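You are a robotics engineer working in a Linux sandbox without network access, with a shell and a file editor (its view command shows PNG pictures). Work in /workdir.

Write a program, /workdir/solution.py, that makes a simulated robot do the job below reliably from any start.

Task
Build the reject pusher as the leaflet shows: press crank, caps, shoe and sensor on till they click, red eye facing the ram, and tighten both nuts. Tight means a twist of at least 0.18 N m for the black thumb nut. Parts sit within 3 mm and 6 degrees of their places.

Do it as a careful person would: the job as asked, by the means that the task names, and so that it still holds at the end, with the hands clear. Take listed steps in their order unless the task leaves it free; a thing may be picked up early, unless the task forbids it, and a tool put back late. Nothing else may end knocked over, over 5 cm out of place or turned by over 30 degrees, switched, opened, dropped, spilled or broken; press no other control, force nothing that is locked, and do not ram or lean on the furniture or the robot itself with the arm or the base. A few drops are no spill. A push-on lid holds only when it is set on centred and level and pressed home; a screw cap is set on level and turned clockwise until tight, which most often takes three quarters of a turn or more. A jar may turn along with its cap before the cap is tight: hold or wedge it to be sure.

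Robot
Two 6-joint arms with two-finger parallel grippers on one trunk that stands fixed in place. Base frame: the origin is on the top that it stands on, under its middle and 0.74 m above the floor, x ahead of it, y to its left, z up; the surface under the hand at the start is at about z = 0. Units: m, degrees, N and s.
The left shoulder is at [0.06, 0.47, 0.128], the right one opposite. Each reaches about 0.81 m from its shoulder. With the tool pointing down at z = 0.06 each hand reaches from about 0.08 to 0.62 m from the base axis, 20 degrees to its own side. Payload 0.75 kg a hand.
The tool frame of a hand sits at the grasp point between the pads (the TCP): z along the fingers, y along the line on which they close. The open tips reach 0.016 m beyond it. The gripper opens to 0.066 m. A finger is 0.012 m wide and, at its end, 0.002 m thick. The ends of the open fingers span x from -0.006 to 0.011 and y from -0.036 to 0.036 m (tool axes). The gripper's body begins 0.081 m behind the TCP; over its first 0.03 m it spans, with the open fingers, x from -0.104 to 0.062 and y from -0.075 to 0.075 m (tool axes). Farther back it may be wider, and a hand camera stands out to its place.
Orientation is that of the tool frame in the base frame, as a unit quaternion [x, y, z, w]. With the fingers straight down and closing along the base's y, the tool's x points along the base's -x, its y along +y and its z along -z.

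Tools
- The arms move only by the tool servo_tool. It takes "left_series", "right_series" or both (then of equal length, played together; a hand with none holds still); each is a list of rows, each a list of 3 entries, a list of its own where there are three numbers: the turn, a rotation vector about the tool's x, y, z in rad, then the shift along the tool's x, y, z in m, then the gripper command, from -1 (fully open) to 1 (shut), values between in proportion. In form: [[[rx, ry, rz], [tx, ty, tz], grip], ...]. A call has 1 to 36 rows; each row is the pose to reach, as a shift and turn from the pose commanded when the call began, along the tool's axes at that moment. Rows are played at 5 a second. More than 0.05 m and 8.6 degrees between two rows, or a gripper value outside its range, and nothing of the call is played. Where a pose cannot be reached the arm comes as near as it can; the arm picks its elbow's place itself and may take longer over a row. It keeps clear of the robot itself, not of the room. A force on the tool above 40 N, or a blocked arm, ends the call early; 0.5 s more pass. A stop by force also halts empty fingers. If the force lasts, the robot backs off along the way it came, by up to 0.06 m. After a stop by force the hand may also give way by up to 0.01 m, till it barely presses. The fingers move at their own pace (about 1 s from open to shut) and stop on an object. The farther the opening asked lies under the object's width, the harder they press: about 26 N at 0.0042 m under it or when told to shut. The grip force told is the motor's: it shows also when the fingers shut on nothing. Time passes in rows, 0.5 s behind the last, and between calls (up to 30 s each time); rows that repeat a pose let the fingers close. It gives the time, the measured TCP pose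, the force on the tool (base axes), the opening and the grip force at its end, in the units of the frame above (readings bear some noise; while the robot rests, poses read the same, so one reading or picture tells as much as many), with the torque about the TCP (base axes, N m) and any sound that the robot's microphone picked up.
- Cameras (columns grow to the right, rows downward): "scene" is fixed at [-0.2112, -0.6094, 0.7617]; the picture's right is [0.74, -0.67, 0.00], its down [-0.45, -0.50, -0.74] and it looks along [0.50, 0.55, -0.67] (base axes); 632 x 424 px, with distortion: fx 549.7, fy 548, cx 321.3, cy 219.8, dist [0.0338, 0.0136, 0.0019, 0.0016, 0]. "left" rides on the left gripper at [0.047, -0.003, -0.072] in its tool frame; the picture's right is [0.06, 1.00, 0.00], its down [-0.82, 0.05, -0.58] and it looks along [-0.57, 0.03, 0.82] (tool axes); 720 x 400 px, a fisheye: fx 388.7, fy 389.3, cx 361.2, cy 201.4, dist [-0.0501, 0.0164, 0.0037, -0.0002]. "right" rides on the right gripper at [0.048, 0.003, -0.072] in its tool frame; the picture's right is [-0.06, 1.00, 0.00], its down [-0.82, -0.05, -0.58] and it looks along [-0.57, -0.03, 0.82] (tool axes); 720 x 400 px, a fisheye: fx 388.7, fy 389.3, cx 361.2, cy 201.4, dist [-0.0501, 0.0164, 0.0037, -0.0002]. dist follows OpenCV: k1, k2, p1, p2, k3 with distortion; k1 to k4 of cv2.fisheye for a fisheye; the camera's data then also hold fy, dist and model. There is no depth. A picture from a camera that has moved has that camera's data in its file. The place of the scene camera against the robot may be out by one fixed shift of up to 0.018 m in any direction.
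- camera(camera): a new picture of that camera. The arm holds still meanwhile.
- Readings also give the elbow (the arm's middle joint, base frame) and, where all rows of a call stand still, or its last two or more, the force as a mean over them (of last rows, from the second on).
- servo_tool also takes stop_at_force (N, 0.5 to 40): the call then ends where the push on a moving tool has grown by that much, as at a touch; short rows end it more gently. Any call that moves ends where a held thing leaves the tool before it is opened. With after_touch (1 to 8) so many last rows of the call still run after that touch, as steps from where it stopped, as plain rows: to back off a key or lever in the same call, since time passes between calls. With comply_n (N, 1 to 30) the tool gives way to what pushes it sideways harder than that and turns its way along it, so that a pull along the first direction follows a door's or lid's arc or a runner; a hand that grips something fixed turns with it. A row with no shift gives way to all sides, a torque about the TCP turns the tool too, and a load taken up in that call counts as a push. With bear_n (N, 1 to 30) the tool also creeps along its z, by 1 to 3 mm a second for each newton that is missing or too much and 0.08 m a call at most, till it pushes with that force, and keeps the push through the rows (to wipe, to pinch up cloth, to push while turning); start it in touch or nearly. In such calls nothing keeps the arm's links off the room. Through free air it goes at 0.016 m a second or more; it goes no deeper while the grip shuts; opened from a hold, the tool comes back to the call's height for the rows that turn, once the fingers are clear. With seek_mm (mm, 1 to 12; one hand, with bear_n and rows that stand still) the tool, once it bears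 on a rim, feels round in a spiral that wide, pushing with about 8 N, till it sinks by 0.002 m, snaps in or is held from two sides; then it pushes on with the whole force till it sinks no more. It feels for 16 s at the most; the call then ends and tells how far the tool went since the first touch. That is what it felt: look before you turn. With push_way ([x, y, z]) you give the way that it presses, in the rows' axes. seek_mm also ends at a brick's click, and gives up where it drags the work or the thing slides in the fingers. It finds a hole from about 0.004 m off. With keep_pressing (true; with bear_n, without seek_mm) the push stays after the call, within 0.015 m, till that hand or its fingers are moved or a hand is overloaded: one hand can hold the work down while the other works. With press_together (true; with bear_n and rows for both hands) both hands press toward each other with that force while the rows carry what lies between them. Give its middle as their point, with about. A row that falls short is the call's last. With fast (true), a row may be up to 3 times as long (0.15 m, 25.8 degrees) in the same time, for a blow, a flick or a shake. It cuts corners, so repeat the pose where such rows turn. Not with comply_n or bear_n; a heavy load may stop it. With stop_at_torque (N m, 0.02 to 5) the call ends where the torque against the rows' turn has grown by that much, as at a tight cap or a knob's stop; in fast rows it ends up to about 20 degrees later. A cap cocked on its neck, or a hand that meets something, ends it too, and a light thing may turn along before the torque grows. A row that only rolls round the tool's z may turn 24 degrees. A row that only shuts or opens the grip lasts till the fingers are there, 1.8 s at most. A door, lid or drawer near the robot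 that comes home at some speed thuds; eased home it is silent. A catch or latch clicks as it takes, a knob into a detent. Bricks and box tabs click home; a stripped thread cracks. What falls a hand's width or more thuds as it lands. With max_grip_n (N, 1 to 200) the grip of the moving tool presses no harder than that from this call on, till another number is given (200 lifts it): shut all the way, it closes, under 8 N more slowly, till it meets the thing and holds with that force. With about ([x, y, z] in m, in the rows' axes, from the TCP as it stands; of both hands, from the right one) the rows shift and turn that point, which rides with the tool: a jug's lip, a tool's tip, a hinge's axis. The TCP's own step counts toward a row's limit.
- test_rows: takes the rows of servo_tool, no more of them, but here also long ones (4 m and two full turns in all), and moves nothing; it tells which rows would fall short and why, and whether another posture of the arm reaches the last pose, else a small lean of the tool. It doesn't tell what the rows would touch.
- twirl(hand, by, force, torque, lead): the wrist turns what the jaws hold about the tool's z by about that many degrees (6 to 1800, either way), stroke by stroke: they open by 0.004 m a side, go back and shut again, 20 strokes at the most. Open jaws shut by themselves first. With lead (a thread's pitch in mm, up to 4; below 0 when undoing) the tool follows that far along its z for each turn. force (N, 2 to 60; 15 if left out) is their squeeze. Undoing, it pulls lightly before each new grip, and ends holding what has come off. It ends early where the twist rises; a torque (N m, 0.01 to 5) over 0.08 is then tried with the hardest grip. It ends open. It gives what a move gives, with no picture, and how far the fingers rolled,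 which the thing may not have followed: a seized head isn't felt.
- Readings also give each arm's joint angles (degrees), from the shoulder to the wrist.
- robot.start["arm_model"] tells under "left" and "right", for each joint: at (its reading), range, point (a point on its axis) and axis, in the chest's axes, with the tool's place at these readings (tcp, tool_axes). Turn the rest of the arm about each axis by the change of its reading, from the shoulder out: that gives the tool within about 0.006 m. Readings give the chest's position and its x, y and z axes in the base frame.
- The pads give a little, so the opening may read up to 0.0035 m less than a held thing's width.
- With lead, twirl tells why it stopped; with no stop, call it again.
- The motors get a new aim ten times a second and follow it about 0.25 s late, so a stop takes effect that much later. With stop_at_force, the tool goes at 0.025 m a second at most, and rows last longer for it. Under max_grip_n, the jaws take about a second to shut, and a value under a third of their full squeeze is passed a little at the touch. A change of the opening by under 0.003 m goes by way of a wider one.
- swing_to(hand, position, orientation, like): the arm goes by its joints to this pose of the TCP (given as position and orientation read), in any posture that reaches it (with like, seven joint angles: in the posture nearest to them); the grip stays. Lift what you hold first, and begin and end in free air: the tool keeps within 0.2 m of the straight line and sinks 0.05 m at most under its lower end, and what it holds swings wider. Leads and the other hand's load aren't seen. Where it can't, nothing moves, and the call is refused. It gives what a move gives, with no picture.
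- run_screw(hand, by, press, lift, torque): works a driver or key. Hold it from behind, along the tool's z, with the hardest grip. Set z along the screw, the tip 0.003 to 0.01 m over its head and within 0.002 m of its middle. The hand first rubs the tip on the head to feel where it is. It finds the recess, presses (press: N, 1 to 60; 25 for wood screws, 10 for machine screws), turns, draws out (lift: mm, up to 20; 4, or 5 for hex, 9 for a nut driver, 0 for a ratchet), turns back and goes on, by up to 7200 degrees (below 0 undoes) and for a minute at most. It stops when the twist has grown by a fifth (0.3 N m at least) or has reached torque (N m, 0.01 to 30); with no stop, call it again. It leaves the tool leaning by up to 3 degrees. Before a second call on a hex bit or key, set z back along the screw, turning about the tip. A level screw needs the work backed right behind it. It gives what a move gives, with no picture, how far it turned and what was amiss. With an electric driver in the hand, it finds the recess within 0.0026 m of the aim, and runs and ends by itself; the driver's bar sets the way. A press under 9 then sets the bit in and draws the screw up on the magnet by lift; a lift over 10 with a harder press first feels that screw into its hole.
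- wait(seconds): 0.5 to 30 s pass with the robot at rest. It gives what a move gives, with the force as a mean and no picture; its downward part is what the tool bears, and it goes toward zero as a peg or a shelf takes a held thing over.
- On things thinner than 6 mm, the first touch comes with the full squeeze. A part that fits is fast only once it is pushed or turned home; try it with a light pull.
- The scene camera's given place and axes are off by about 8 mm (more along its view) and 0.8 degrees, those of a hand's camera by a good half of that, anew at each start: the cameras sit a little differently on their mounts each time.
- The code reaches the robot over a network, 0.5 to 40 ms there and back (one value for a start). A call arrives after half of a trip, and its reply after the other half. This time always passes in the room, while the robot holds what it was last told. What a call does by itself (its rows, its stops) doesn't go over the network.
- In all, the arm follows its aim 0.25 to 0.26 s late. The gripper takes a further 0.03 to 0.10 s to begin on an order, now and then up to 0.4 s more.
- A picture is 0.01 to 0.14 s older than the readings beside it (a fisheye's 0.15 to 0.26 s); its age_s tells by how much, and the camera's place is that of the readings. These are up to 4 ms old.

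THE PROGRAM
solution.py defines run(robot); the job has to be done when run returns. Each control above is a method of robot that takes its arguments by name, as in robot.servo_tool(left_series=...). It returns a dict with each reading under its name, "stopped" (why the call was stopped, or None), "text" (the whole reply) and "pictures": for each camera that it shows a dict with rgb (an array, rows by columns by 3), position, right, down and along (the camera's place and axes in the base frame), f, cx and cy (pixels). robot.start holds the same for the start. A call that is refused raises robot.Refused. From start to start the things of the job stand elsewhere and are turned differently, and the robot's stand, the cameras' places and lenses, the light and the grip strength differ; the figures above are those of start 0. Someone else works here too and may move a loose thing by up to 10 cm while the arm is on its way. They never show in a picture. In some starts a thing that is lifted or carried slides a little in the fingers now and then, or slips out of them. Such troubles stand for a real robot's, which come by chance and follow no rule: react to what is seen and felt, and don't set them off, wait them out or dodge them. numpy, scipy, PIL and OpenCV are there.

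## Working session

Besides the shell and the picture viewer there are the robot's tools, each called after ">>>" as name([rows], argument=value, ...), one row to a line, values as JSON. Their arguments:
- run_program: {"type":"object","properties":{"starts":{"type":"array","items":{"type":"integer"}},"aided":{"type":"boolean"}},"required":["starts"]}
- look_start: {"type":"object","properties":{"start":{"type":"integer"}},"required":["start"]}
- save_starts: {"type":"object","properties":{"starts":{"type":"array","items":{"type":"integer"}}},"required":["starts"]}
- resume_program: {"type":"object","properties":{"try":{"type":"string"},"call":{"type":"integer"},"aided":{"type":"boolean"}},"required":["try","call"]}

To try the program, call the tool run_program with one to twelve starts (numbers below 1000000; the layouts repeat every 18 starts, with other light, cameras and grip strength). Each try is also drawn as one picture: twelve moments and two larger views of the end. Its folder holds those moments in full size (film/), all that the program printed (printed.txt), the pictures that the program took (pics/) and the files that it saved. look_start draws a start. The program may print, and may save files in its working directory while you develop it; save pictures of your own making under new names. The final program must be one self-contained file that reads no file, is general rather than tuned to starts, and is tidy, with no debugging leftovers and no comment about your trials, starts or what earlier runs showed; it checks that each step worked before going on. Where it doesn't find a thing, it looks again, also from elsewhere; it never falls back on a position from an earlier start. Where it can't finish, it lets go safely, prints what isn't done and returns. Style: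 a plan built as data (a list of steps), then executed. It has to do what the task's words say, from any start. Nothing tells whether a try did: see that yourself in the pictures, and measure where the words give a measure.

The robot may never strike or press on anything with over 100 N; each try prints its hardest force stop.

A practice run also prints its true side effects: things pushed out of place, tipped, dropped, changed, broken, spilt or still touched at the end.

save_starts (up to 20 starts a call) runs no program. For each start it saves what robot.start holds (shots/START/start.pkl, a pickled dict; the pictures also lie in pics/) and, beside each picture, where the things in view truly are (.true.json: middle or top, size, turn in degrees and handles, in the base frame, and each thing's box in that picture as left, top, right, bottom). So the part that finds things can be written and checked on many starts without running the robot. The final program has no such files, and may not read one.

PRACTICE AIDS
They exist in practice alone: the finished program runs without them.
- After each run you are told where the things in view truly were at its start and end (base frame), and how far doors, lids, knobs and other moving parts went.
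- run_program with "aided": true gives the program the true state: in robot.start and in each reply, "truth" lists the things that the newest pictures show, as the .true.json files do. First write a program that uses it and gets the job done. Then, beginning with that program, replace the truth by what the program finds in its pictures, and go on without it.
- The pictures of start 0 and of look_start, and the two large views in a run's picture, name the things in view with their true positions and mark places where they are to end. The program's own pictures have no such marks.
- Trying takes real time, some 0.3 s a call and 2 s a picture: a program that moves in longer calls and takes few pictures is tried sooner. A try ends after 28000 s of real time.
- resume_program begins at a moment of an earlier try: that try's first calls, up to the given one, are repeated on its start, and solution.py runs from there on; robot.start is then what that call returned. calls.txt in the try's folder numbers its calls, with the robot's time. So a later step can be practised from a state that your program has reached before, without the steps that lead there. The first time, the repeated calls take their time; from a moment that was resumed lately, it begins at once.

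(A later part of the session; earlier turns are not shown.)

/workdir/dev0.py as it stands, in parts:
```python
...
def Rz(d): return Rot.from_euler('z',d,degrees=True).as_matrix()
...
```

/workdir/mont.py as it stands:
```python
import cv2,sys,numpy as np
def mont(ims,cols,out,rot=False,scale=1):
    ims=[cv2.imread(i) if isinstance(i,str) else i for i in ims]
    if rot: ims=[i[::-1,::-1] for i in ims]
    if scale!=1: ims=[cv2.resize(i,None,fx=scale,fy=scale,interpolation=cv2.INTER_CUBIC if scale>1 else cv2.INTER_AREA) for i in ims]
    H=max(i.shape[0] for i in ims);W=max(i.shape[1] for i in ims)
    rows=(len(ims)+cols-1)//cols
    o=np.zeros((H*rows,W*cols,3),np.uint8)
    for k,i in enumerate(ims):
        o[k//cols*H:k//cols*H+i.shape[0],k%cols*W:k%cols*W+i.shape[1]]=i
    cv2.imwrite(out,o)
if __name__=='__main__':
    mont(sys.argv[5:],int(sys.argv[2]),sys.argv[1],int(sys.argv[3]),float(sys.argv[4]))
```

View /workdir/v/a.png

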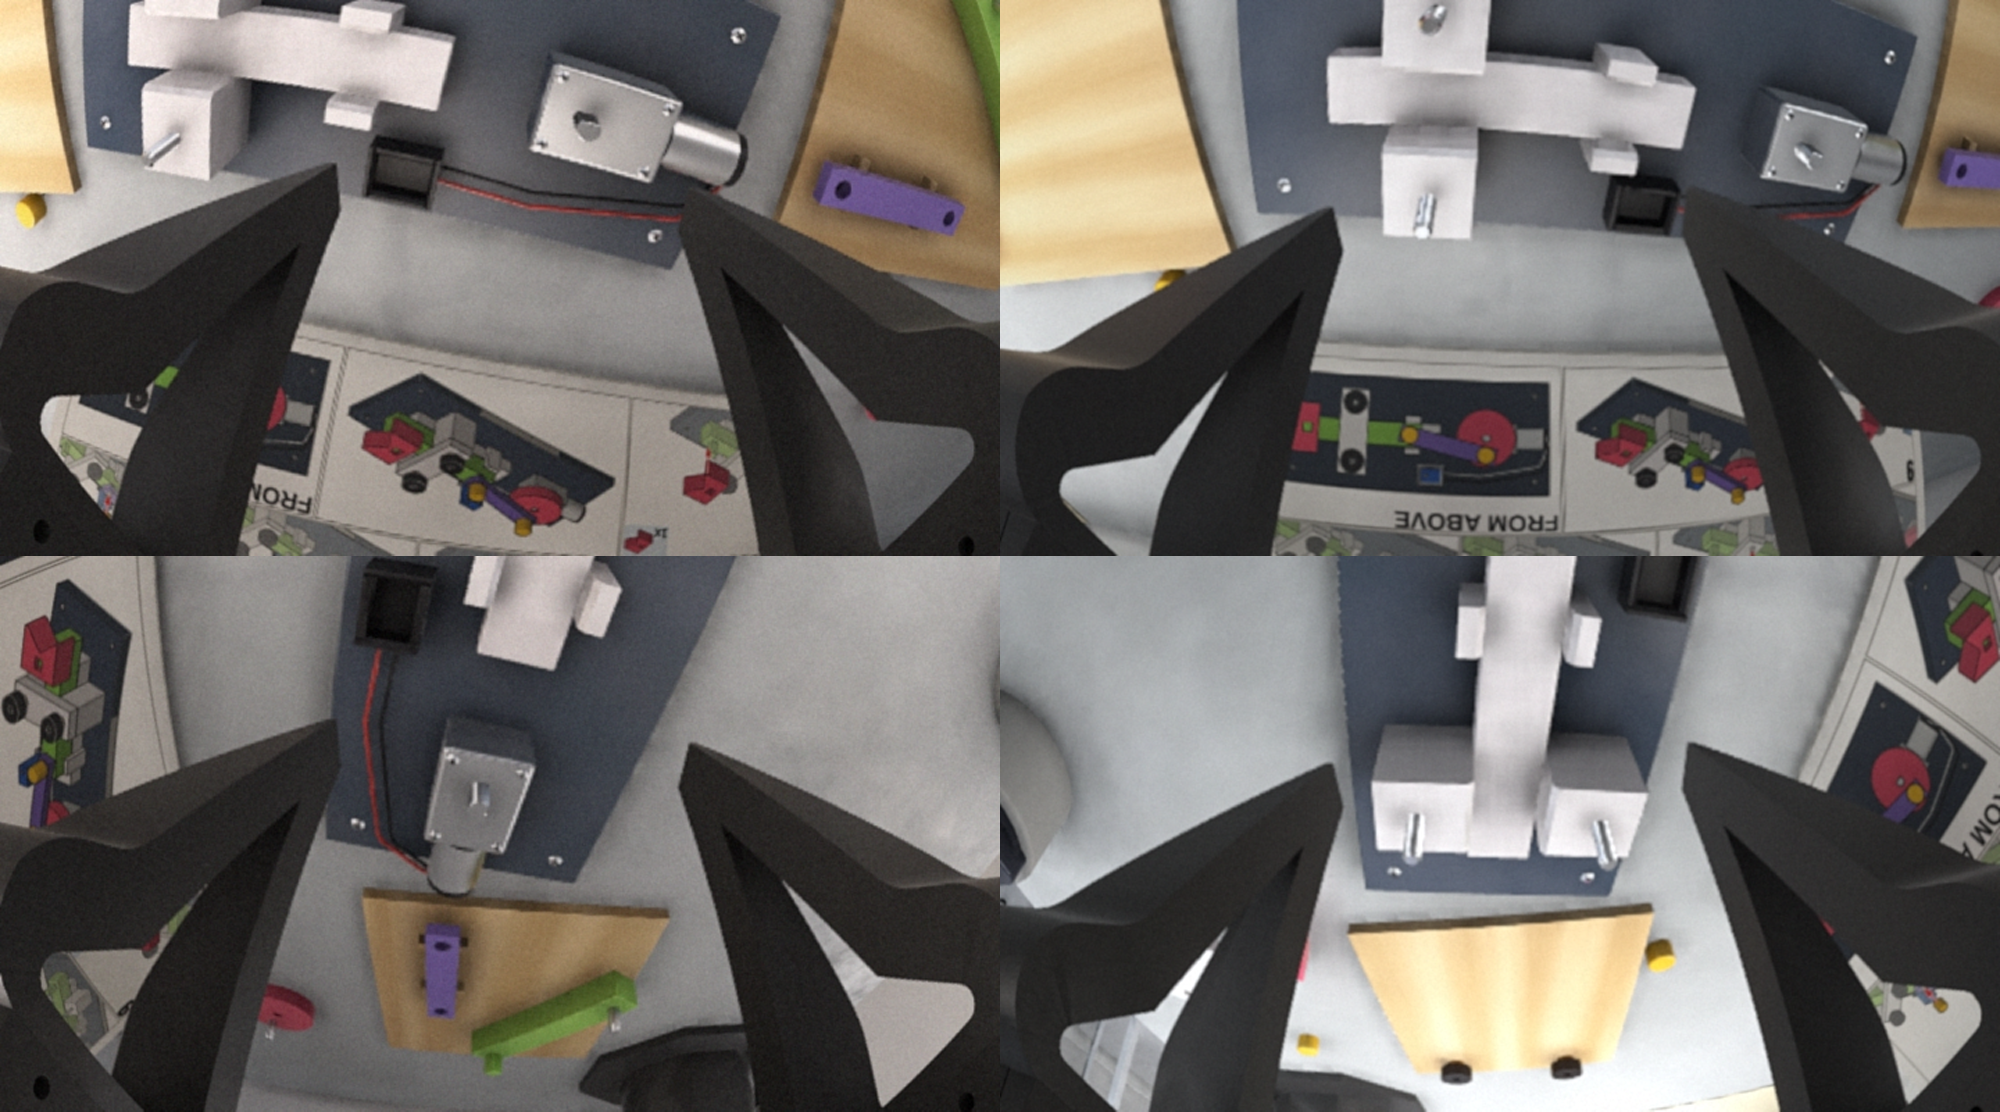

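```bash
cd /workdir
cat > t.py <<'E'
from dev0 import *
from scipy.optimize import least_squares
L=pickle.load(open('runs/005_start10/log.pkl','rb'))
pics=[l[2]['pictures'][l[1]] for l in L if l[0]=='base']
A={'pl++':(87,146),'pl-+':(671,268),'pl--':(780,16),'sc++':(105,123),'sc-+':(655,236),'sc--':(738,35),'sl++':(129,59),'sl--':(454,35),'sl-+':(439,109),'mo+-':(555,63),'mo--':(682,98),'mo-+':(652,183),'mo++':(529,149),'shaft':(586,124),'po+-':(142,86),'po--':(213,91),'po-+':(210,177),'po++':(143,168),'stud':(149,161),'gu+-':(328,104),'gu--':(373,110),'gu-+':(370,129),'gu++':(324,122),'so+-':(373,141),'so--':(443,153),'so-+':(432,209),'so++':(365,197)}
B={'pl++':(1259,212),'pl-+':(1843,242),'pl--':(1917,36),'sc++':(1285,185),'sc-+':(1828,229),'sc--':(1890,56),'sl+-':(1328,56),'sl++':(1329,122),'sl--':(1694,84),'sl-+':(1683,147),'mo+-':(1781,103),'mo--':(1867,120),'mo-+':(1848,191),'mo++':(1763,181),'shaft':(1814,161),'po+-':(1383,152),'po--':(1475,153),'po-+':(1472,237),'po++':(1385,235),'stud':(1423,231),'gu+-':(1592,154),'gu--':(1638,157),'gu-+':(1636,173),'gu++':(1590,170),'so+-':(1617,183),'so--':(1680,186),'so-+':(1670,235),'so++':(1610,231)}
C={'pl-+':(327,838),'pl--':(575,881),'sc-+':(357,823),'sc--':(555,860),'sl-+':(478,652),'sl--':(554,669),'mo++':(444,748),'mo+-':(536,766),'mo--':(513,858),'mo-+':(423,842),'shaft':(478,806),'so++':(364,574),'so+-':(428,577),'so--':(418,655),'so-+':(355,646)}
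D={'pl+-':(1367,888),'pl++':(1611,895),'sc+-':(1394,871),'sc++':(1588,877),'sl+-':(1471,856),'sl++':(1529,857),'po--':(1552,787),'po-+':(1647,790),'po++':(1626,854),'po+-':(1543,853),'stud':(1609,861),'gu--':(1577,612),'gu-+':(1600,616),'gu++':(1592,667),'gu+-':(1571,664)}
V=[(pics[0],A,(0,0)),(pics[10],B,(1000,0)),(pics[4],C,(0,556)),(pics[17],D,(1000,556))]
names=sorted(set(A)|set(B)|set(C)|set(D))
def proj(c,X):
    r=np.hypot(X[0],X[1]);t=np.arctan2(r,X[2]);k=c['dist'];d=t*(1+k[0]*t**2+k[1]*t**4+k[2]*t**6+k[3]*t**8)
    return np.array([c['f']*d*X[0]/r+c['cx'],c['fy']*d*X[1]/r+c['cy']])
def res(x):
    P=dict(zip(names,x[24:].reshape(-1,3)));o=[]
    for i,(c,ob,off) in enumerate(V):
        R=Rot.from_rotvec(x[6*i:6*i+3]).as_matrix()@Rz(98)@np.array([c['right'],c['down'],c['along']]).T
        p=Rz(98)@(np.array(c['position'])-[.28,.031,0])*1000+x[6*i+3:6*i+6]
        for n,u in ob.items(): o+=list(proj(c,R.T@(P[n]-p))-(np.array(u)-off)/1.3889)
        o+=list(x[6*i:6*i+3]*3)+list(x[6*i+3:6*i+6]/40)
    for n in names:
        if n[:2]=='pl': o+=list(5*(P[n]-[140*(1 if n[2]=='+' else -1),60*(1 if n[3]=='+' else -1),10]))
        if n[:2]=='sc': o+=[P[n][2]-11]
    return o
s=least_squares(res,np.zeros(24+3*len(names)),x_scale='jac',max_nfev=60)
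print(np.std(s.fun)); print((s.x[:24].reshape(4,6)*[57,57,57,1,1,1]).round(1))
for n,p in zip(names,s.x[24:].reshape(-1,3)): print(n,p.round(1))
E
python3 t.py
```

```text
0.8149799608975842
[[ -0.4   1.    3.4  10.9   2.9   1.7]
 [  2.8   2.    0.6  -0.4 -10.3  -6. ]
 [  0.3   0.3   2.5   2.2   2.1   1.4]
 [  1.2   3.    0.1  -3.9  -6.9   1.3]]
gu++ [10.4 20.7 37.1]
gu+- [10.4 14.6 36.2]
gu-+ [-6.  20.3 37. ]
gu-- [-5.9 14.  36. ]
mo++ [-58.   16.   36.1]
mo+- [-57.6 -15.1  35. ]
mo-+ [-104.    15.9   35.2]
mo-- [-100.4  -17.9   37.8]
pl++ [140.1  60.   10. ]
pl+- [140. -60.  10.]
pl-+ [-140.1   59.9   10. ]
pl-- [-140.   -59.9   10. ]
po++ [78.8 45.4 45.7]
po+- [78.7 13.9 46.1]
po-+ [48.9 45.  45.4]
po-- [49.7 13.1 45.3]
sc++ [126.1  45.8  11.1]
sc+- [126.4 -45.5  11. ]
sc-+ [-125.    47.2   11.4]
sc-- [-125.   -44.8   11.5]
shaft [-71.5   0.4  45.2]
sl++ [101.9  12.6  23.6]
sl+- [101.2 -11.5  24.9]
sl-+ [-26.   12.1  25.8]
sl-- [-25.3 -13.1  25. ]
so++ [-5.9 51.  26.3]
so+- [-5.3 31.8 21.3]
so-+ [-31.5  51.   25.5]
so-- [-31.4  29.9  23. ]
stud [64.3 32.  63.7]
```

```bash
mkdir -p /workdir/src; cd /workdir; cat > src/10_head.py <<'E'
"""Builds the reject pusher as its leaflet shows.

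The hand cameras find the base and the parts by fitting edge models of them. Each part is
picked up (stood up or passed to the other hand first where need be), lined up with its seat
by sight, pressed or screwed home, and checked. PLAN, near the end, lists the steps.
Lengths are in metres and angles in radians, except in the drawings of the parts (mm).
"""
from dataclasses import dataclass, field
from functools import cached_property
from itertools import product

import cv2
import numpy as np
from numpy.linalg import norm
from scipy.optimize import least_squares
from scipy.spatial.transform import Rotation

MM = 0.001
DEG = np.pi / 180
X, Y, Z = np.eye(3)


# ---------------------------------------------------------------- poses (4 x 4 matrices)

def pose(axes=np.eye(3), origin=(0, 0, 0)):
    result = np.eye(4)
    result[:3, :3], result[:3, 3] = axes, origin
    return result


def shift(vector):
    return pose(origin=vector)


def turn(vector):
    return pose(cv2.Rodrigues(np.asarray(vector, float))[0])


def inverse(p):
    return pose(p[:3, :3].T, -p[:3, :3].T @ p[:3, 3])


def carry(p, points):
    return np.asarray(points) @ p[:3, :3].T + p[:3, 3]


def twist(six):
    """The pose of a rotation vector followed by a position."""
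    return shift(six[3:]) @ turn(six[:3])


def untwist(p):
    return np.r_[Rotation.from_matrix(p[:3, :3]).as_rotvec(), p[:3, 3]]


def unit(v):
    return v / (norm(v, axis=-1, keepdims=True) + 1e-12)


def turned(p, vector, about=None):
    """p turned about one of the outer frame's directions, through its origin or a given point."""
    about = p[:3, 3] if about is None else about
    return shift(about) @ turn(vector) @ shift(-about) @ p


def swing(a, b):
    """The shortest rotation vector that takes direction a to direction b."""
    axis = np.cross(a, b)
    return unit(axis) * np.arctan2(norm(axis), np.dot(a, b))


def heading(v):
    return np.arctan2(v[1], v[0])


def wrap(angle):
    return (angle + np.pi) % (2 * np.pi) - np.pi


def ramp(value, zero, one):
    return np.clip((value - zero) / (one - zero), 0, 1)


E
cat > src/20_shapes.py <<'E'
# ---------------------------------------------------------------- edge models

def circle(x, y, radius, corners=32):
    angles = np.arange(corners) * 2 * np.pi / corners
    return np.c_[x + radius * np.cos(angles), y + radius * np.sin(angles)]


def oblong(x0, x1, y0, y1):
    return np.array([[x0, y0], [x1, y0], [x1, y1], [x0, y1]], float)


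@dataclass
class Prism:
    """An anticlockwise outline raised from one height to another (mm)."""
    outline: np.ndarray
    low: float
    high: float
    paint: str
    holes: tuple = ()
    pieces: tuple = ()      # its convex pieces, where the outline is not convex
    foot: bool = True       # whether its lower rim shows as an edge
    crown: bool = True      # whether its upper rim does

    def edges(self, spacing):
        """Rows of point, direction, the normals of both faces, and whether the edge is rounded."""
        rows = []

        def add(a, b, first, second, rounded=False):
            count = max(1, int(norm(b - a) / spacing + 0.43))
            for share in (np.arange(count) + 0.5) / count:
                rows.append(np.r_[(a + share * (b - a)) * MM, unit(b - a), first, second, rounded])

        low, high = self.low * Z, self.high * Z
        corners, ends, normals = sides(self.outline)
        for a, b, normal, before in zip(corners, ends, normals, np.roll(normals, 1, 0)):
            add(a + low, a + high, before, normal, len(corners) > 8)
            if self.crown:
                add(a + high, b + high, normal, Z)
            if self.foot:
                add(a + low, b + low, normal, -Z)
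        for hole in self.holes:
            for a, b, _ in zip(*sides(hole)):
                add(a + high, b + high, Z, Z)
                if self.foot:
                    add(b + low, a + low, -Z, -Z)
        return np.array(rows)

    def hulls(self):
        """Each convex piece as planes (normal, distance)."""
        for piece in self.pieces or [self.outline]:
            corners, _, normals = sides(piece[::max(1, len(piece) // 16)])
            walls = np.c_[normals, np.sum(corners * normals, 1) * MM]
            yield np.vstack([walls, [0, 0, 1, self.high * MM], [0, 0, -1, -self.low * MM]])


def sides(outline):
    corners = np.c_[outline, np.zeros(len(outline))]
    ends = np.roll(corners, -1, 0)
    return corners, ends, np.cross(unit(ends - corners), Z)


class Shape:
    """A rigid thing made of prisms."""

    def __init__(self, *prisms, spacing=2.0):
        self.prisms = prisms
        self.paint = prisms[0].paint
        rows = [prism.edges(spacing) for prism in prisms]
        self.paints = np.concatenate([[p.paint] * len(r) for p, r in zip(prisms, rows)])
        rows = np.vstack(rows)
        self.points, self.ways, self.first, self.second = np.split(rows[:, :12], 4, 1)
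        self.rounded = rows[:, 12] > 0
        self.rims = np.all(self.first == self.second, 1)
        hulls = [hull for prism in prisms for hull in prism.hulls()]
        self.planes = np.vstack(hulls)
        self.starts = np.cumsum([0] + [len(hull) for hull in hulls[:-1]])
        self.least, self.most = self.points.min(0), self.points.max(0)
        self.middle = (self.least + self.most) / 2
        self.radius = norm(self.points - self.middle, axis=1).max()

    def hides(self, eye, points):
        """Which points lie behind the shape as seen from the eye (all in its own frame)."""
        rays = points - eye
        room = self.planes[:, 3] - 0.1 * MM - self.planes[:, :3] @ eye
        rate = rays @ self.planes[:, :3].T + 1e-12
        at = room / rate
        enter = np.maximum.reduceat(np.where(rate < 0, at, 0), self.starts, 1)
        leave = np.minimum.reduceat(np.where(rate > 0, at, np.inf), self.starts, 1)
        return np.any((enter < leave) & (enter < 1), 1)

    def gap(self, points):
        """About how far the points lie outside the shape (in its own frame)."""
        outside = points @ self.planes[:, :3].T - self.planes[:, 3]
        return np.maximum.reduceat(outside, self.starts, 1).min(1)


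E
cat > src/40_view.py <<'E'
# ---------------------------------------------------------------- pictures

HUES = {'pink': 350, 'green': 88, 'blue': 217, 'purple': 266}


def likeness(rgb, paint):
    """How much the colours look like a paint; a step of 1 is a plain border."""
    red, green, blue = rgb[..., 0], rgb[..., 1], rgb[..., 2]
    top = np.maximum(np.maximum(red, green), blue) + 12
    if paint in HUES:
        a, b = (red - (green + blue) / 2) / top, (green - blue) * 0.866 / top
        c, s = float(np.cos(HUES[paint] * DEG)), float(np.sin(HUES[paint] * DEG))
        return np.clip((a * c + b * s - 1.3 * np.abs(b * c - a * s)) * 3, 0, 2)
    if paint == 'yellow':
        return np.clip((np.minimum(red, green) - blue - 0.7 * np.abs(0.9 * red - green)) / top * 4 - 0.8,
                       -0.8, 2)
    light = np.log(red + green + blue + 30) * 3
    return light if paint == 'white' else -light


class View:
    """A picture with its lens, the camera's pose, and the pixels that the fingers block."""

    def __init__(self, picture, place=None, gains=1.0):
        self.rgb = (picture['rgb'] * gains).astype(np.float32)
        self.size = np.array(self.rgb.shape[1::-1])
        self.focal = np.array([picture['f'], picture.get('fy', picture['f'])])
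        self.centre = np.array([picture['cx'], picture['cy']])
        self.lens = picture['dist']
        told = pose(np.array([picture['right'], picture['down'], picture['along']]).T, picture['position'])
        self.place = twist(untwist(told)) if place is None else place
        self.blocked = np.zeros(self.rgb.shape[:2], bool)
        self.maps = {}

    def bend(self, angle):
        k, square = self.lens, angle * angle
        return angle * (1 + square * (k[0] + square * (k[1] + square * (k[2] + square * k[3]))))

    def pixels(self, points):
        """Where points of the camera's frame show."""
        off = np.hypot(points[..., 0], points[..., 1]) + 1e-12
        scale = self.bend(np.minimum(np.arctan2(off, points[..., 2]), 1.6)) / off
        return points[..., :2] * scale[..., None] * self.focal + self.centre

    def rays(self, pixels):
        """The directions of pixels in the camera's frame."""
        flat = (np.asarray(pixels, float) - self.centre) / self.focal
        bent = norm(flat, axis=-1, keepdims=True) + 1e-12
        angles = np.linspace(0, 1.6, 400)
        angle = np.interp(bent, self.bend(angles), angles)
        return np.concatenate([flat / bent * np.sin(angle), np.cos(angle)], -1)

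    def project(self, points):
        return self.pixels(carry(inverse(self.place), points))

    def ground(self, pixels, height):
        """Where the rays of pixels come down to a height."""
        rays = self.rays(pixels) @ self.place[:3, :3].T
        return self.place[:3, 3] + rays * (height - self.place[2, 3]) / np.minimum(rays[..., 2:], -0.02)

    def shows(self, pixels, margin=3):
        inside = np.all((pixels >= margin) & (pixels < self.size - 1 - margin), -1)
        return inside & ~self.read(self.blocked, pixels)

    def read(self, image, pixels):
        at = np.clip(np.rint(pixels).astype(int), 0, self.size - 1)
        return image[at[..., 1], at[..., 0]]

    @cached_property
    def smooth(self):
        return cv2.GaussianBlur(self.rgb, (0, 0), 0.8)

    def like(self, paint):
        if paint not in self.maps:
            self.maps[paint] = likeness(self.smooth, paint)
        return self.maps[paint]


def sample(image, pixels):
    return cv2.remap(image, pixels.astype(np.float32), None, cv2.INTER_LINEAR,
                     borderMode=cv2.BORDER_REPLICATE)


# ---------------------------------------------------------------- fitting models to pictures

class Trace:
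    """The edge points of a shape at a pose that one view should show."""

    def __init__(self, shape, at, view, others=()):
        self.view, self.lens_from_world = view, inverse(view.place)
        seen_as = self.lens_from_world @ at
        eye = inverse(seen_as)[:3, 3]
        toward = unit(eye - shape.points)
        first, second = np.sum(toward * shape.first, 1), np.sum(toward * shape.second, 1)
        outline = (first > 0) != (second > 0)
        crease = ~shape.rounded & (np.minimum(first, second) > 0.12)
        chosen = np.flatnonzero(outline | crease)
        chosen = chosen[~shape.hides(eye, shape.points[chosen])]
        self.whole = len(chosen)
        chosen = chosen[view.shows(view.pixels(carry(seen_as, shape.points[chosen])))]
        for other, other_at in others:
            into = inverse(other_at) @ at
            chosen = chosen[~other.hides(carry(into, eye), carry(into, shape.points[chosen]))]
        self.points, self.paints = shape.points[chosen], shape.paints[chosen]
        self.outline, self.rims = outline[chosen], shape.rims[chosen]
        self.pixels = view.pixels(carry(seen_as, self.points))

        def image_of(ways):
            return view.pixels(carry(seen_as, self.points + 0.1 * MM * ways[chosen])) - self.pixels

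        self.along = unit(image_of(shape.ways))
        self.out = self.along[:, ::-1] * [1, -1]
        inward = self.outline & (np.sum(self.out * image_of(shape.first + shape.second), 1) < 0)
        self.out[inward] *= -1

    def search(self, reach):
        """Finds up to four borders across each point: their offsets and their strengths."""
        steps = np.arange(-reach - 3, reach + 4)
        line = self.pixels[:, None] + steps[:, None] * self.out[:, None]
        colours = sum(sample(self.view.smooth, line + side * self.along[:, None]) for side in (-1.5, 0, 1.5)) / 3
        slope = norm(colours[:, 2:] - colours[:, :-2], axis=2)
        before, here, after = slope[:, 1:-3], slope[:, 2:-2], slope[:, 3:-1]
        strength = here ** 2 / (here ** 2 + (7 + 0.04 * colours[:, 3:-3].mean(2)) ** 2)
        for paint in set(self.paints) - {'steel'}:
            rows = self.paints == paint
            like = likeness(colours[rows], paint)
            inner, outer = (like[:, :-6] + like[:, 1:-5]) / 2, (like[:, 6:] + like[:, 5:-1]) / 2
            if paint in HUES or paint == 'yellow':
                border = ramp(inner - outer, 0.05, 0.4) * ramp(inner, 0.1, 0.4)
                fold = ramp(np.minimum(inner, outer), 0.15, 0.5)
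            else:
                border = np.maximum(ramp(inner - outer, 0, 0.3), 0.25)
                fold = ramp(np.abs(inner - outer), 4, 1.5)
            darker = ramp((colours[:, 1:-5] - colours[:, 5:-1]).sum(2), 0, 20)
            strength[rows] *= np.where(self.rims[rows, None], darker,
                                       np.where(self.outline[rows, None], border, 0.7 * fold))
        strength *= (here >= before) & (here > after)
        exact = steps[3:-3] + np.clip((before - after) / np.minimum(2 * (before + after - 2 * here), -1e-6), -.5, .5)
        best = np.argsort(-strength, 1)[:, :4]
        self.offsets = np.take_along_axis(exact, best, 1)
        self.strengths = np.take_along_axis(strength, best, 1)
        return self

    def compare(self, at, width):
        """For the shape at another pose: each point's miss (pixels), weight and Jacobian."""
        seen_as = self.lens_from_world @ at
        probes = carry(seen_as, self.points[:, None] + np.vstack([np.zeros(3), np.eye(3) * 1e-5]))
        across = np.sum((self.view.pixels(probes) - self.pixels[:, None]) * self.out[:, None], 2)
        pull = (across[:, 1:] - across[:, :1]) / 1e-5
        misses = self.offsets - across[:, :1]
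        weights = self.strengths / (1 + (misses / width) ** 2) ** 2
        rows, best = np.arange(len(pull)), weights.argmax(1)
        return misses[rows, best], weights[rows, best], np.c_[np.cross(self.points, pull), pull]


@dataclass
class Fit:
    at: np.ndarray
    score: float = 0.0      # how well the edges in view were met, 0 to 1
    share: float = 0.0      # the share of the edges that was in view
    count: int = 0
    firmness: np.ndarray = field(default_factory=lambda: np.zeros((6, 6)))


def leeway(angle, length):
    """The firmness of a belief that may be out by these degrees and mm (one value or three each)."""
    return np.diag(1 / np.r_[np.ones(3) * angle * DEG, np.ones(3) * length * MM] ** 2)


def fit(shape, start, views, firmness, reach=8, others=(), belief=None):
    """The pose near start at which the shape's edges meet those of the views best."""
    at, belief = start, start if belief is None else belief
    for span in [r for r in (20, 12, 6) if r < reach * 0.8][::-1].__class__([reach] + [r for r in (12, 6) if r < reach * 0.8] + [3]):
        traces = [Trace(shape, at, view, others) for view in views]
        whole = sum(trace.whole for trace in traces)
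        traces = [trace.search(span) for trace in traces if len(trace.points)]
        count = sum(len(trace.points) for trace in traces)
        if count < 8:
            return Fit(start)
        for width in np.geomspace(span * 0.7, max(1.2, span * 0.2), 4):
            miss, weight, rate = map(np.concatenate, zip(*[trace.compare(at, width) for trace in traces]))
            pulled = rate.T * weight / max(1, width * 0.6) ** 2
            step = np.linalg.solve(pulled @ rate + firmness,
                                   pulled @ miss + firmness @ untwist(inverse(at) @ belief))
            at = at @ twist(step)
    worth = np.concatenate([np.where(trace.outline | trace.rims, 1, 0.4) for trace in traces])
    return Fit(at, float(np.minimum(weight, worth).sum() / worth.sum()), count / whole, count, pulled @ rate)


def hunt(shape, guesses, view, span, others=(), keep=3):
    """Slides the outlines of the guessed poses over the picture; gives the poses that sit best."""
    stride = 2 if span < 25 else 3
    moves = np.array(list(product(range(-span, span + 1, stride), repeat=2)))
    slopes, found = {}, []
    for guess in guesses:
        trace = Trace(shape, guess, view, others)
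        usable = np.flatnonzero(trace.outline & (trace.paints != 'steel'))
        usable = usable[::len(usable) // 160 + 1]
        total = np.zeros(len(moves))
        for paint in set(trace.paints[usable]):
            if paint not in slopes:
                soft = cv2.GaussianBlur(view.like(paint), (0, 0), 1.0)
                slope = np.dstack(np.gradient(soft)[::-1]) * ~view.blocked[..., None]
                slope /= norm(slope, axis=2, keepdims=True) + 0.12
                slopes[paint] = cv2.GaussianBlur(slope, (0, 0), 1.2)
                slopes[paint][[0, -1]] = slopes[paint][:, [0, -1]] = 0
            rows = usable[trace.paints[usable] == paint]
            met = view.read(slopes[paint], trace.pixels[rows] + moves[:, None])
            total += np.maximum(-np.einsum('mpk,pk->mp', met, trace.out[rows]), 0).__pow__(2).sum(1)
        if len(usable) > 5:
            middle = trace.pixels[usable].mean(0)
            rays = view.rays([middle, middle + moves[total.argmax()]]) @ view.place[:3, :3].T
            distance = np.median(norm(carry(guess, trace.points) - view.place[:3, 3], axis=1))
            halfway = turned(guess, swing(*rays) / 2, view.place[:3, 3])
            found.append((total.max() / (len(usable) + 20), shift((rays[1] - rays[0]) * distance / 2) @ halfway))
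    return [at for _, at in sorted(found, key=lambda item: -item[0])[:keep]]


E
python3 - <<'E'
s=open('/workdir/src/40_view.py').read()
s=s.replace("[r for r in (20, 12, 6) if r < reach * 0.8][::-1].__class__([reach] + [r for r in (12, 6) if r < reach * 0.8] + [3])","[reach] + [r for r in (12, 6) if r < reach * 0.8] + [3]")
s=s.replace("np.maximum(-np.einsum('mpk,pk->mp', met, trace.out[rows]), 0).__pow__(2).sum(1)","np.sum(np.maximum(-np.einsum('mpk,pk->mp', met, trace.out[rows]), 0) ** 2, 1)")
open('/workdir/src/40_view.py','w').write(s)
E
cat > dev.py <<'E'
import glob,pickle,time,json,sys
for f in sorted(glob.glob('/workdir/src/[0-9]*.py')): exec(compile(open(f).read(),f,'exec'))
from mont import mont
np.set_printoptions(precision=2,suppress=True,linewidth=200)
def draw(view,items,scale=2,crop=None,gain=1,others=()):
    im=cv2.resize(np.clip(view.rgb*gain,0,255).astype(np.uint8)[:,:,::-1],None,fx=scale,fy=scale,interpolation=cv2.INTER_CUBIC)
    for k,(shape,at) in enumerate(items):
        t=Trace(shape,at,view,list(others)+[i for j,i in enumerate(items) if j!=k])
        for p,o in zip(t.pixels,t.outline):
            q=tuple(int(round(v)) for v in (p+.5)*scale-.5)
            cv2.circle(im,q,1 if scale>=2 else 0,(0,255,255) if o else (255,255,0),-1)
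    if crop is not None:
        x0,y0,x1,y1=[int(c*scale) for c in crop]; im=im[max(0,y0):y1,max(0,x0):x1]
    return im
def six(T): return untwist(T)*np.r_[[1/DEG]*3,[1000]*3]
def refine(build,par,free,views,poses,rounds=4,reach=6,sig=1.5):
    par=dict(par); p0=dict(par)
    for it in range(rounds):
        sh=build(**par); alt=[build(**{**par,k:par[k]+1e-4}) for k in free]
        idx={tuple(p):i for i,p in enumerate(sh.points)}
        D=np.stack([(a.points-sh.points)/1e-4 for a in alt],2)
        H=np.eye(len(free))/sig**2; g=np.array([p0[k]-par[k] for k in free])/sig**2; sc=[]
        for i,v in enumerate(views):
            f=fit(sh,poses[i],[v],leeway(10,30),5); poses[i]=f.at; sc.append(f.score)
            if f.score<0.2: continue
            t=Trace(sh,f.at,v).search(reach); m,w,J=t.compare(f.at,max(1.2,reach*0.7**(it+1)))
            Jp=np.einsum('nk,nkp->np',J[:,3:],D[[idx[tuple(p)] for p in t.points]])
            A=J.T*w@J+leeway(10,30);B=J.T*w@Jp;K=np.linalg.solve(A,B)
            H+=Jp.T*w@Jp-B.T@K; g+=Jp.T*w@m-K.T@(J.T*w@m)
        d=np.linalg.solve(H,g)
        for k,x in zip(free,d): par[k]+=x
    print('scores',np.array(sc)); sd=np.sqrt(np.diag(np.linalg.inv(H)))
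    print(', '.join(f'{k}={par[k]:.2f}({s:.2f})' for k,s in zip(free,sd)))
    return par
E
cat > m_base.py <<'E'
from dev import *
def base(pz=10,sx0=-26,sx1=102,sy=12,sz=24,gx0=-6,gx1=10,gy0=13.5,gy1=20,gz=36,px0=49,px1=79,py0=13.5,py1=45,ptz=45,tx=64,ty=31,tr=3,tz=68,mx0=-103,mx1=-58,my=16,mz=35,hx=-72,hr=4,hz=46,ox0=-31.5,ox1=-5.5,oy0=31,oy1=51,oz=24,ow=2):
    P=[Prism(oblong(-140,140,-60,60),0,pz,'plate'),Prism(oblong(sx0,sx1,-sy,sy),pz,sz,'white'),
       Prism(oblong(mx0,mx1,-my,my),pz,mz,'steel'),Prism(circle(hx,0,hr,16),mz,hz,'steel',foot=False),
       Prism(oblong(ox0,ox1,oy0,oy1),pz,oz,'black',holes=(oblong(ox0+ow,ox1-ow,oy0+ow,oy1-ow),))]
    for s in (1,-1):
        P+=[Prism(oblong(gx0,gx1,*sorted([s*gy0,s*gy1])),pz,gz,'white'),Prism(oblong(px0,px1,*sorted([s*py0,s*py1])),pz,ptz,'white'),Prism(circle(tx,s*ty,tr,16),ptz,tz,'steel',foot=False)]
    return Shape(*P,spacing=2.5)
import inspect
par={k:v.default for k,v in inspect.signature(base).parameters.items()}
L=pickle.load(open('runs/005_start10/log.pkl','rb'))
views=[View(l[2]['pictures'][l[1]]) for l in L if l[0]=='base']
fm=np.zeros((400,720),np.uint8)
cv2.fillPoly(fm,[np.array([(0,185),(70,190),(245,110),(252,190),(195,400),(0,400)]),np.array([(720,215),(650,205),(485,125),(483,175),(545,400),(720,400)])],1)
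T0=shift([.28,.031,0])@turn(Z*-98*DEG); sh=base(); poses=[]
t=time.time()
for v in views:
    v.blocked=fm>0
    c=hunt(sh,[shift(Z*dz)@turned(T0,Z*a*DEG) for a in (-3,0,3) for dz in (-.006,0,.006)],v,48)
    f=max((fit(sh,g,[v],leeway(5,20),10) for g in c),key=lambda f:f.score); poses.append(f.at)
print(time.time()-t)
par=refine(base,par,list(par),views,poses,7,8)
for v,p in zip(views,poses): print(six(T0@inverse(p)@v.place@inverse(v.place))[:3],((T0@inverse(p)@v.place)[:3,3]-v.place[:3,3])*1000)
pickle.dump(poses,open('base_poses.pkl','wb'))
mont([draw(views[i],[(base(**par),poses[i])],2.5,(0,0,720,260),1.3) for i in (1,14,11)],1,'v/a.png',1)
E
python3 m_base.py
```

```text
Traceback (most recent call last):
  File "/workdir/m_base.py", line 20, in <module>
    f=max((fit(sh,g,[v],leeway(5,20),10) for g in c),key=lambda f:f.score); poses.append(f.at)
  File "/workdir/m_base.py", line 20, in <genexpr>
    f=max((fit(sh,g,[v],leeway(5,20),10) for g in c),key=lambda f:f.score); poses.append(f.at)
           ~~~^^^^^^^^^^^^^^^^^^^^^^^^^^
  File "/workdir/src/40_view.py", line 176, in fit
    traces = [trace.search(span) for trace in traces if len(trace.points)]
              ~~~~~~~~~~~~^^^^^^
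  File "/workdir/src/40_view.py", line 135, in search
    strength[rows] *= np.where(self.rims[rows, None], darker,
                      ~~~~~~~~^^^^^^^^^^^^^^^^^^^^^^^^^^^^^^^
ValueError: operands could not be broadcast together with shapes (147,1) (740,21) (147,21) 
```

View /workdir/v/a.png

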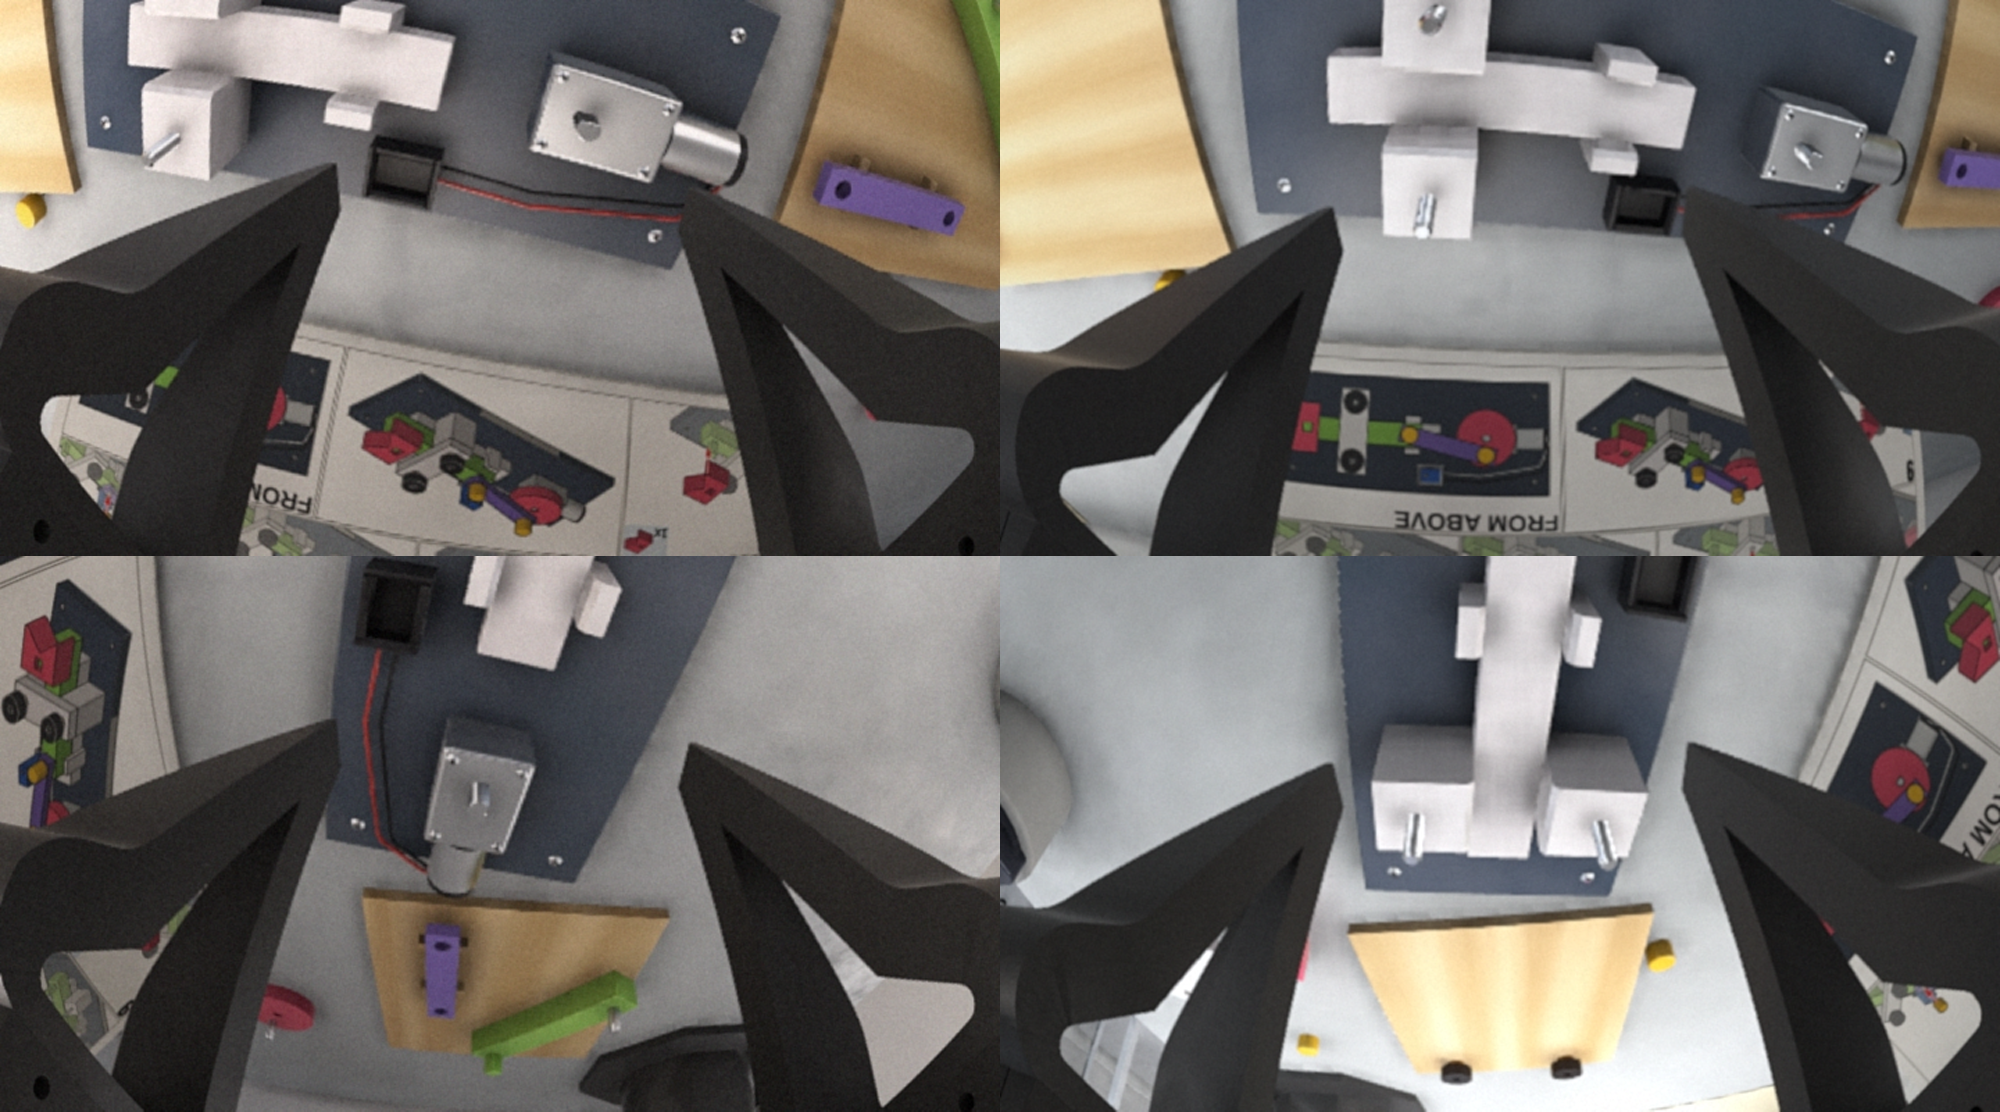

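```bash
cd /workdir; rm v/*.png; sed -i 's/darker = ramp((colours\[:, 1:-5\] - colours\[:, 5:-1\])/darker = ramp((colours[rows, 1:-5] - colours[rows, 5:-1])/' src/40_view.py; python3 m_base.py
```

```text
5.841003656387329
scores [0.63 0.63 0.61 0.62 0.65 0.61 0.57 0.57 0.65 0.67 0.66 0.57 0.61 0.67 0.63 0.62 0.67 0.67 0.68 0.62]
pz=11.41(0.25), sx0=-27.66(0.08), sx1=100.70(0.08), sy=12.41(0.02), sz=25.27(0.25), gx0=-7.79(0.08), gx1=8.38(0.08), gy0=13.00(0.05), gy1=20.21(0.03), gz=36.52(0.25), px0=47.56(0.07), px1=77.84(0.08), py0=12.85(0.03), py1=45.39(0.03), ptz=46.02(0.25), tx=62.99(0.09), ty=31.16(0.04), tr=2.80(0.03), tz=67.16(0.27), mx0=-105.83(0.09), mx1=-60.62(0.08), my=15.81(0.02), mz=32.59(0.25), hx=-75.07(0.10), hr=3.34(0.04), hz=44.75(0.27), ox0=-33.27(0.08), ox1=-6.51(0.08), oy0=31.05(0.04), oy1=51.60(0.06), oz=23.76(0.25), ow=2.92(0.05)
[-0.28 -0.49  3.12] [-1.57 -4.21  0.49]
[-1.26 -0.15  3.01] [-2.23 -5.37 -0.03]
[ 0.75 -0.54  2.86] [-1.86 -4.65  0.6 ]
[-0.13 -0.12  3.16] [ 1.96 -2.7   1.52]
[0.06 0.22 3.19] [ 4.72 -0.14  1.26]
[-0.4   0.8   3.03] [2.19 3.66 0.56]
[-0.57 -0.68  3.22] [-6.2  -3.36 -0.96]
[-0.66  0.21  3.18] [-6.53  0.33  0.39]
[-0.83 -0.11  2.92] [-5.18  2.9   0.83]
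[-0.44  0.77  3.06] [-0.46  4.88 -0.  ]
[ 1.09 -2.56  0.79] [-9.27  4.82 -4.45]
[ 1.58 -1.86  1.85] [-10.8    6.05  -4.19]
[ 0.72 -2.97  0.2 ] [-11.69   4.67  -5.  ]
[ 1.03 -2.91  0.87] [-7.16  3.33 -4.36]
[ 1.13 -2.74  0.92] [-2.72  3.36 -3.16]
[ 1.55 -2.73  1.07] [-3.11  4.62  0.04]
[ 1.27 -2.34  0.85] [-9.94  7.96 -2.44]
[ 1.43 -2.26  0.43] [-8.52 10.15 -1.58]
[ 1.82 -2.13  0.87] [-5.27  9.56  2.32]
[ 1.54 -2.45  0.61] [-2.26  8.07  0.1 ]
```

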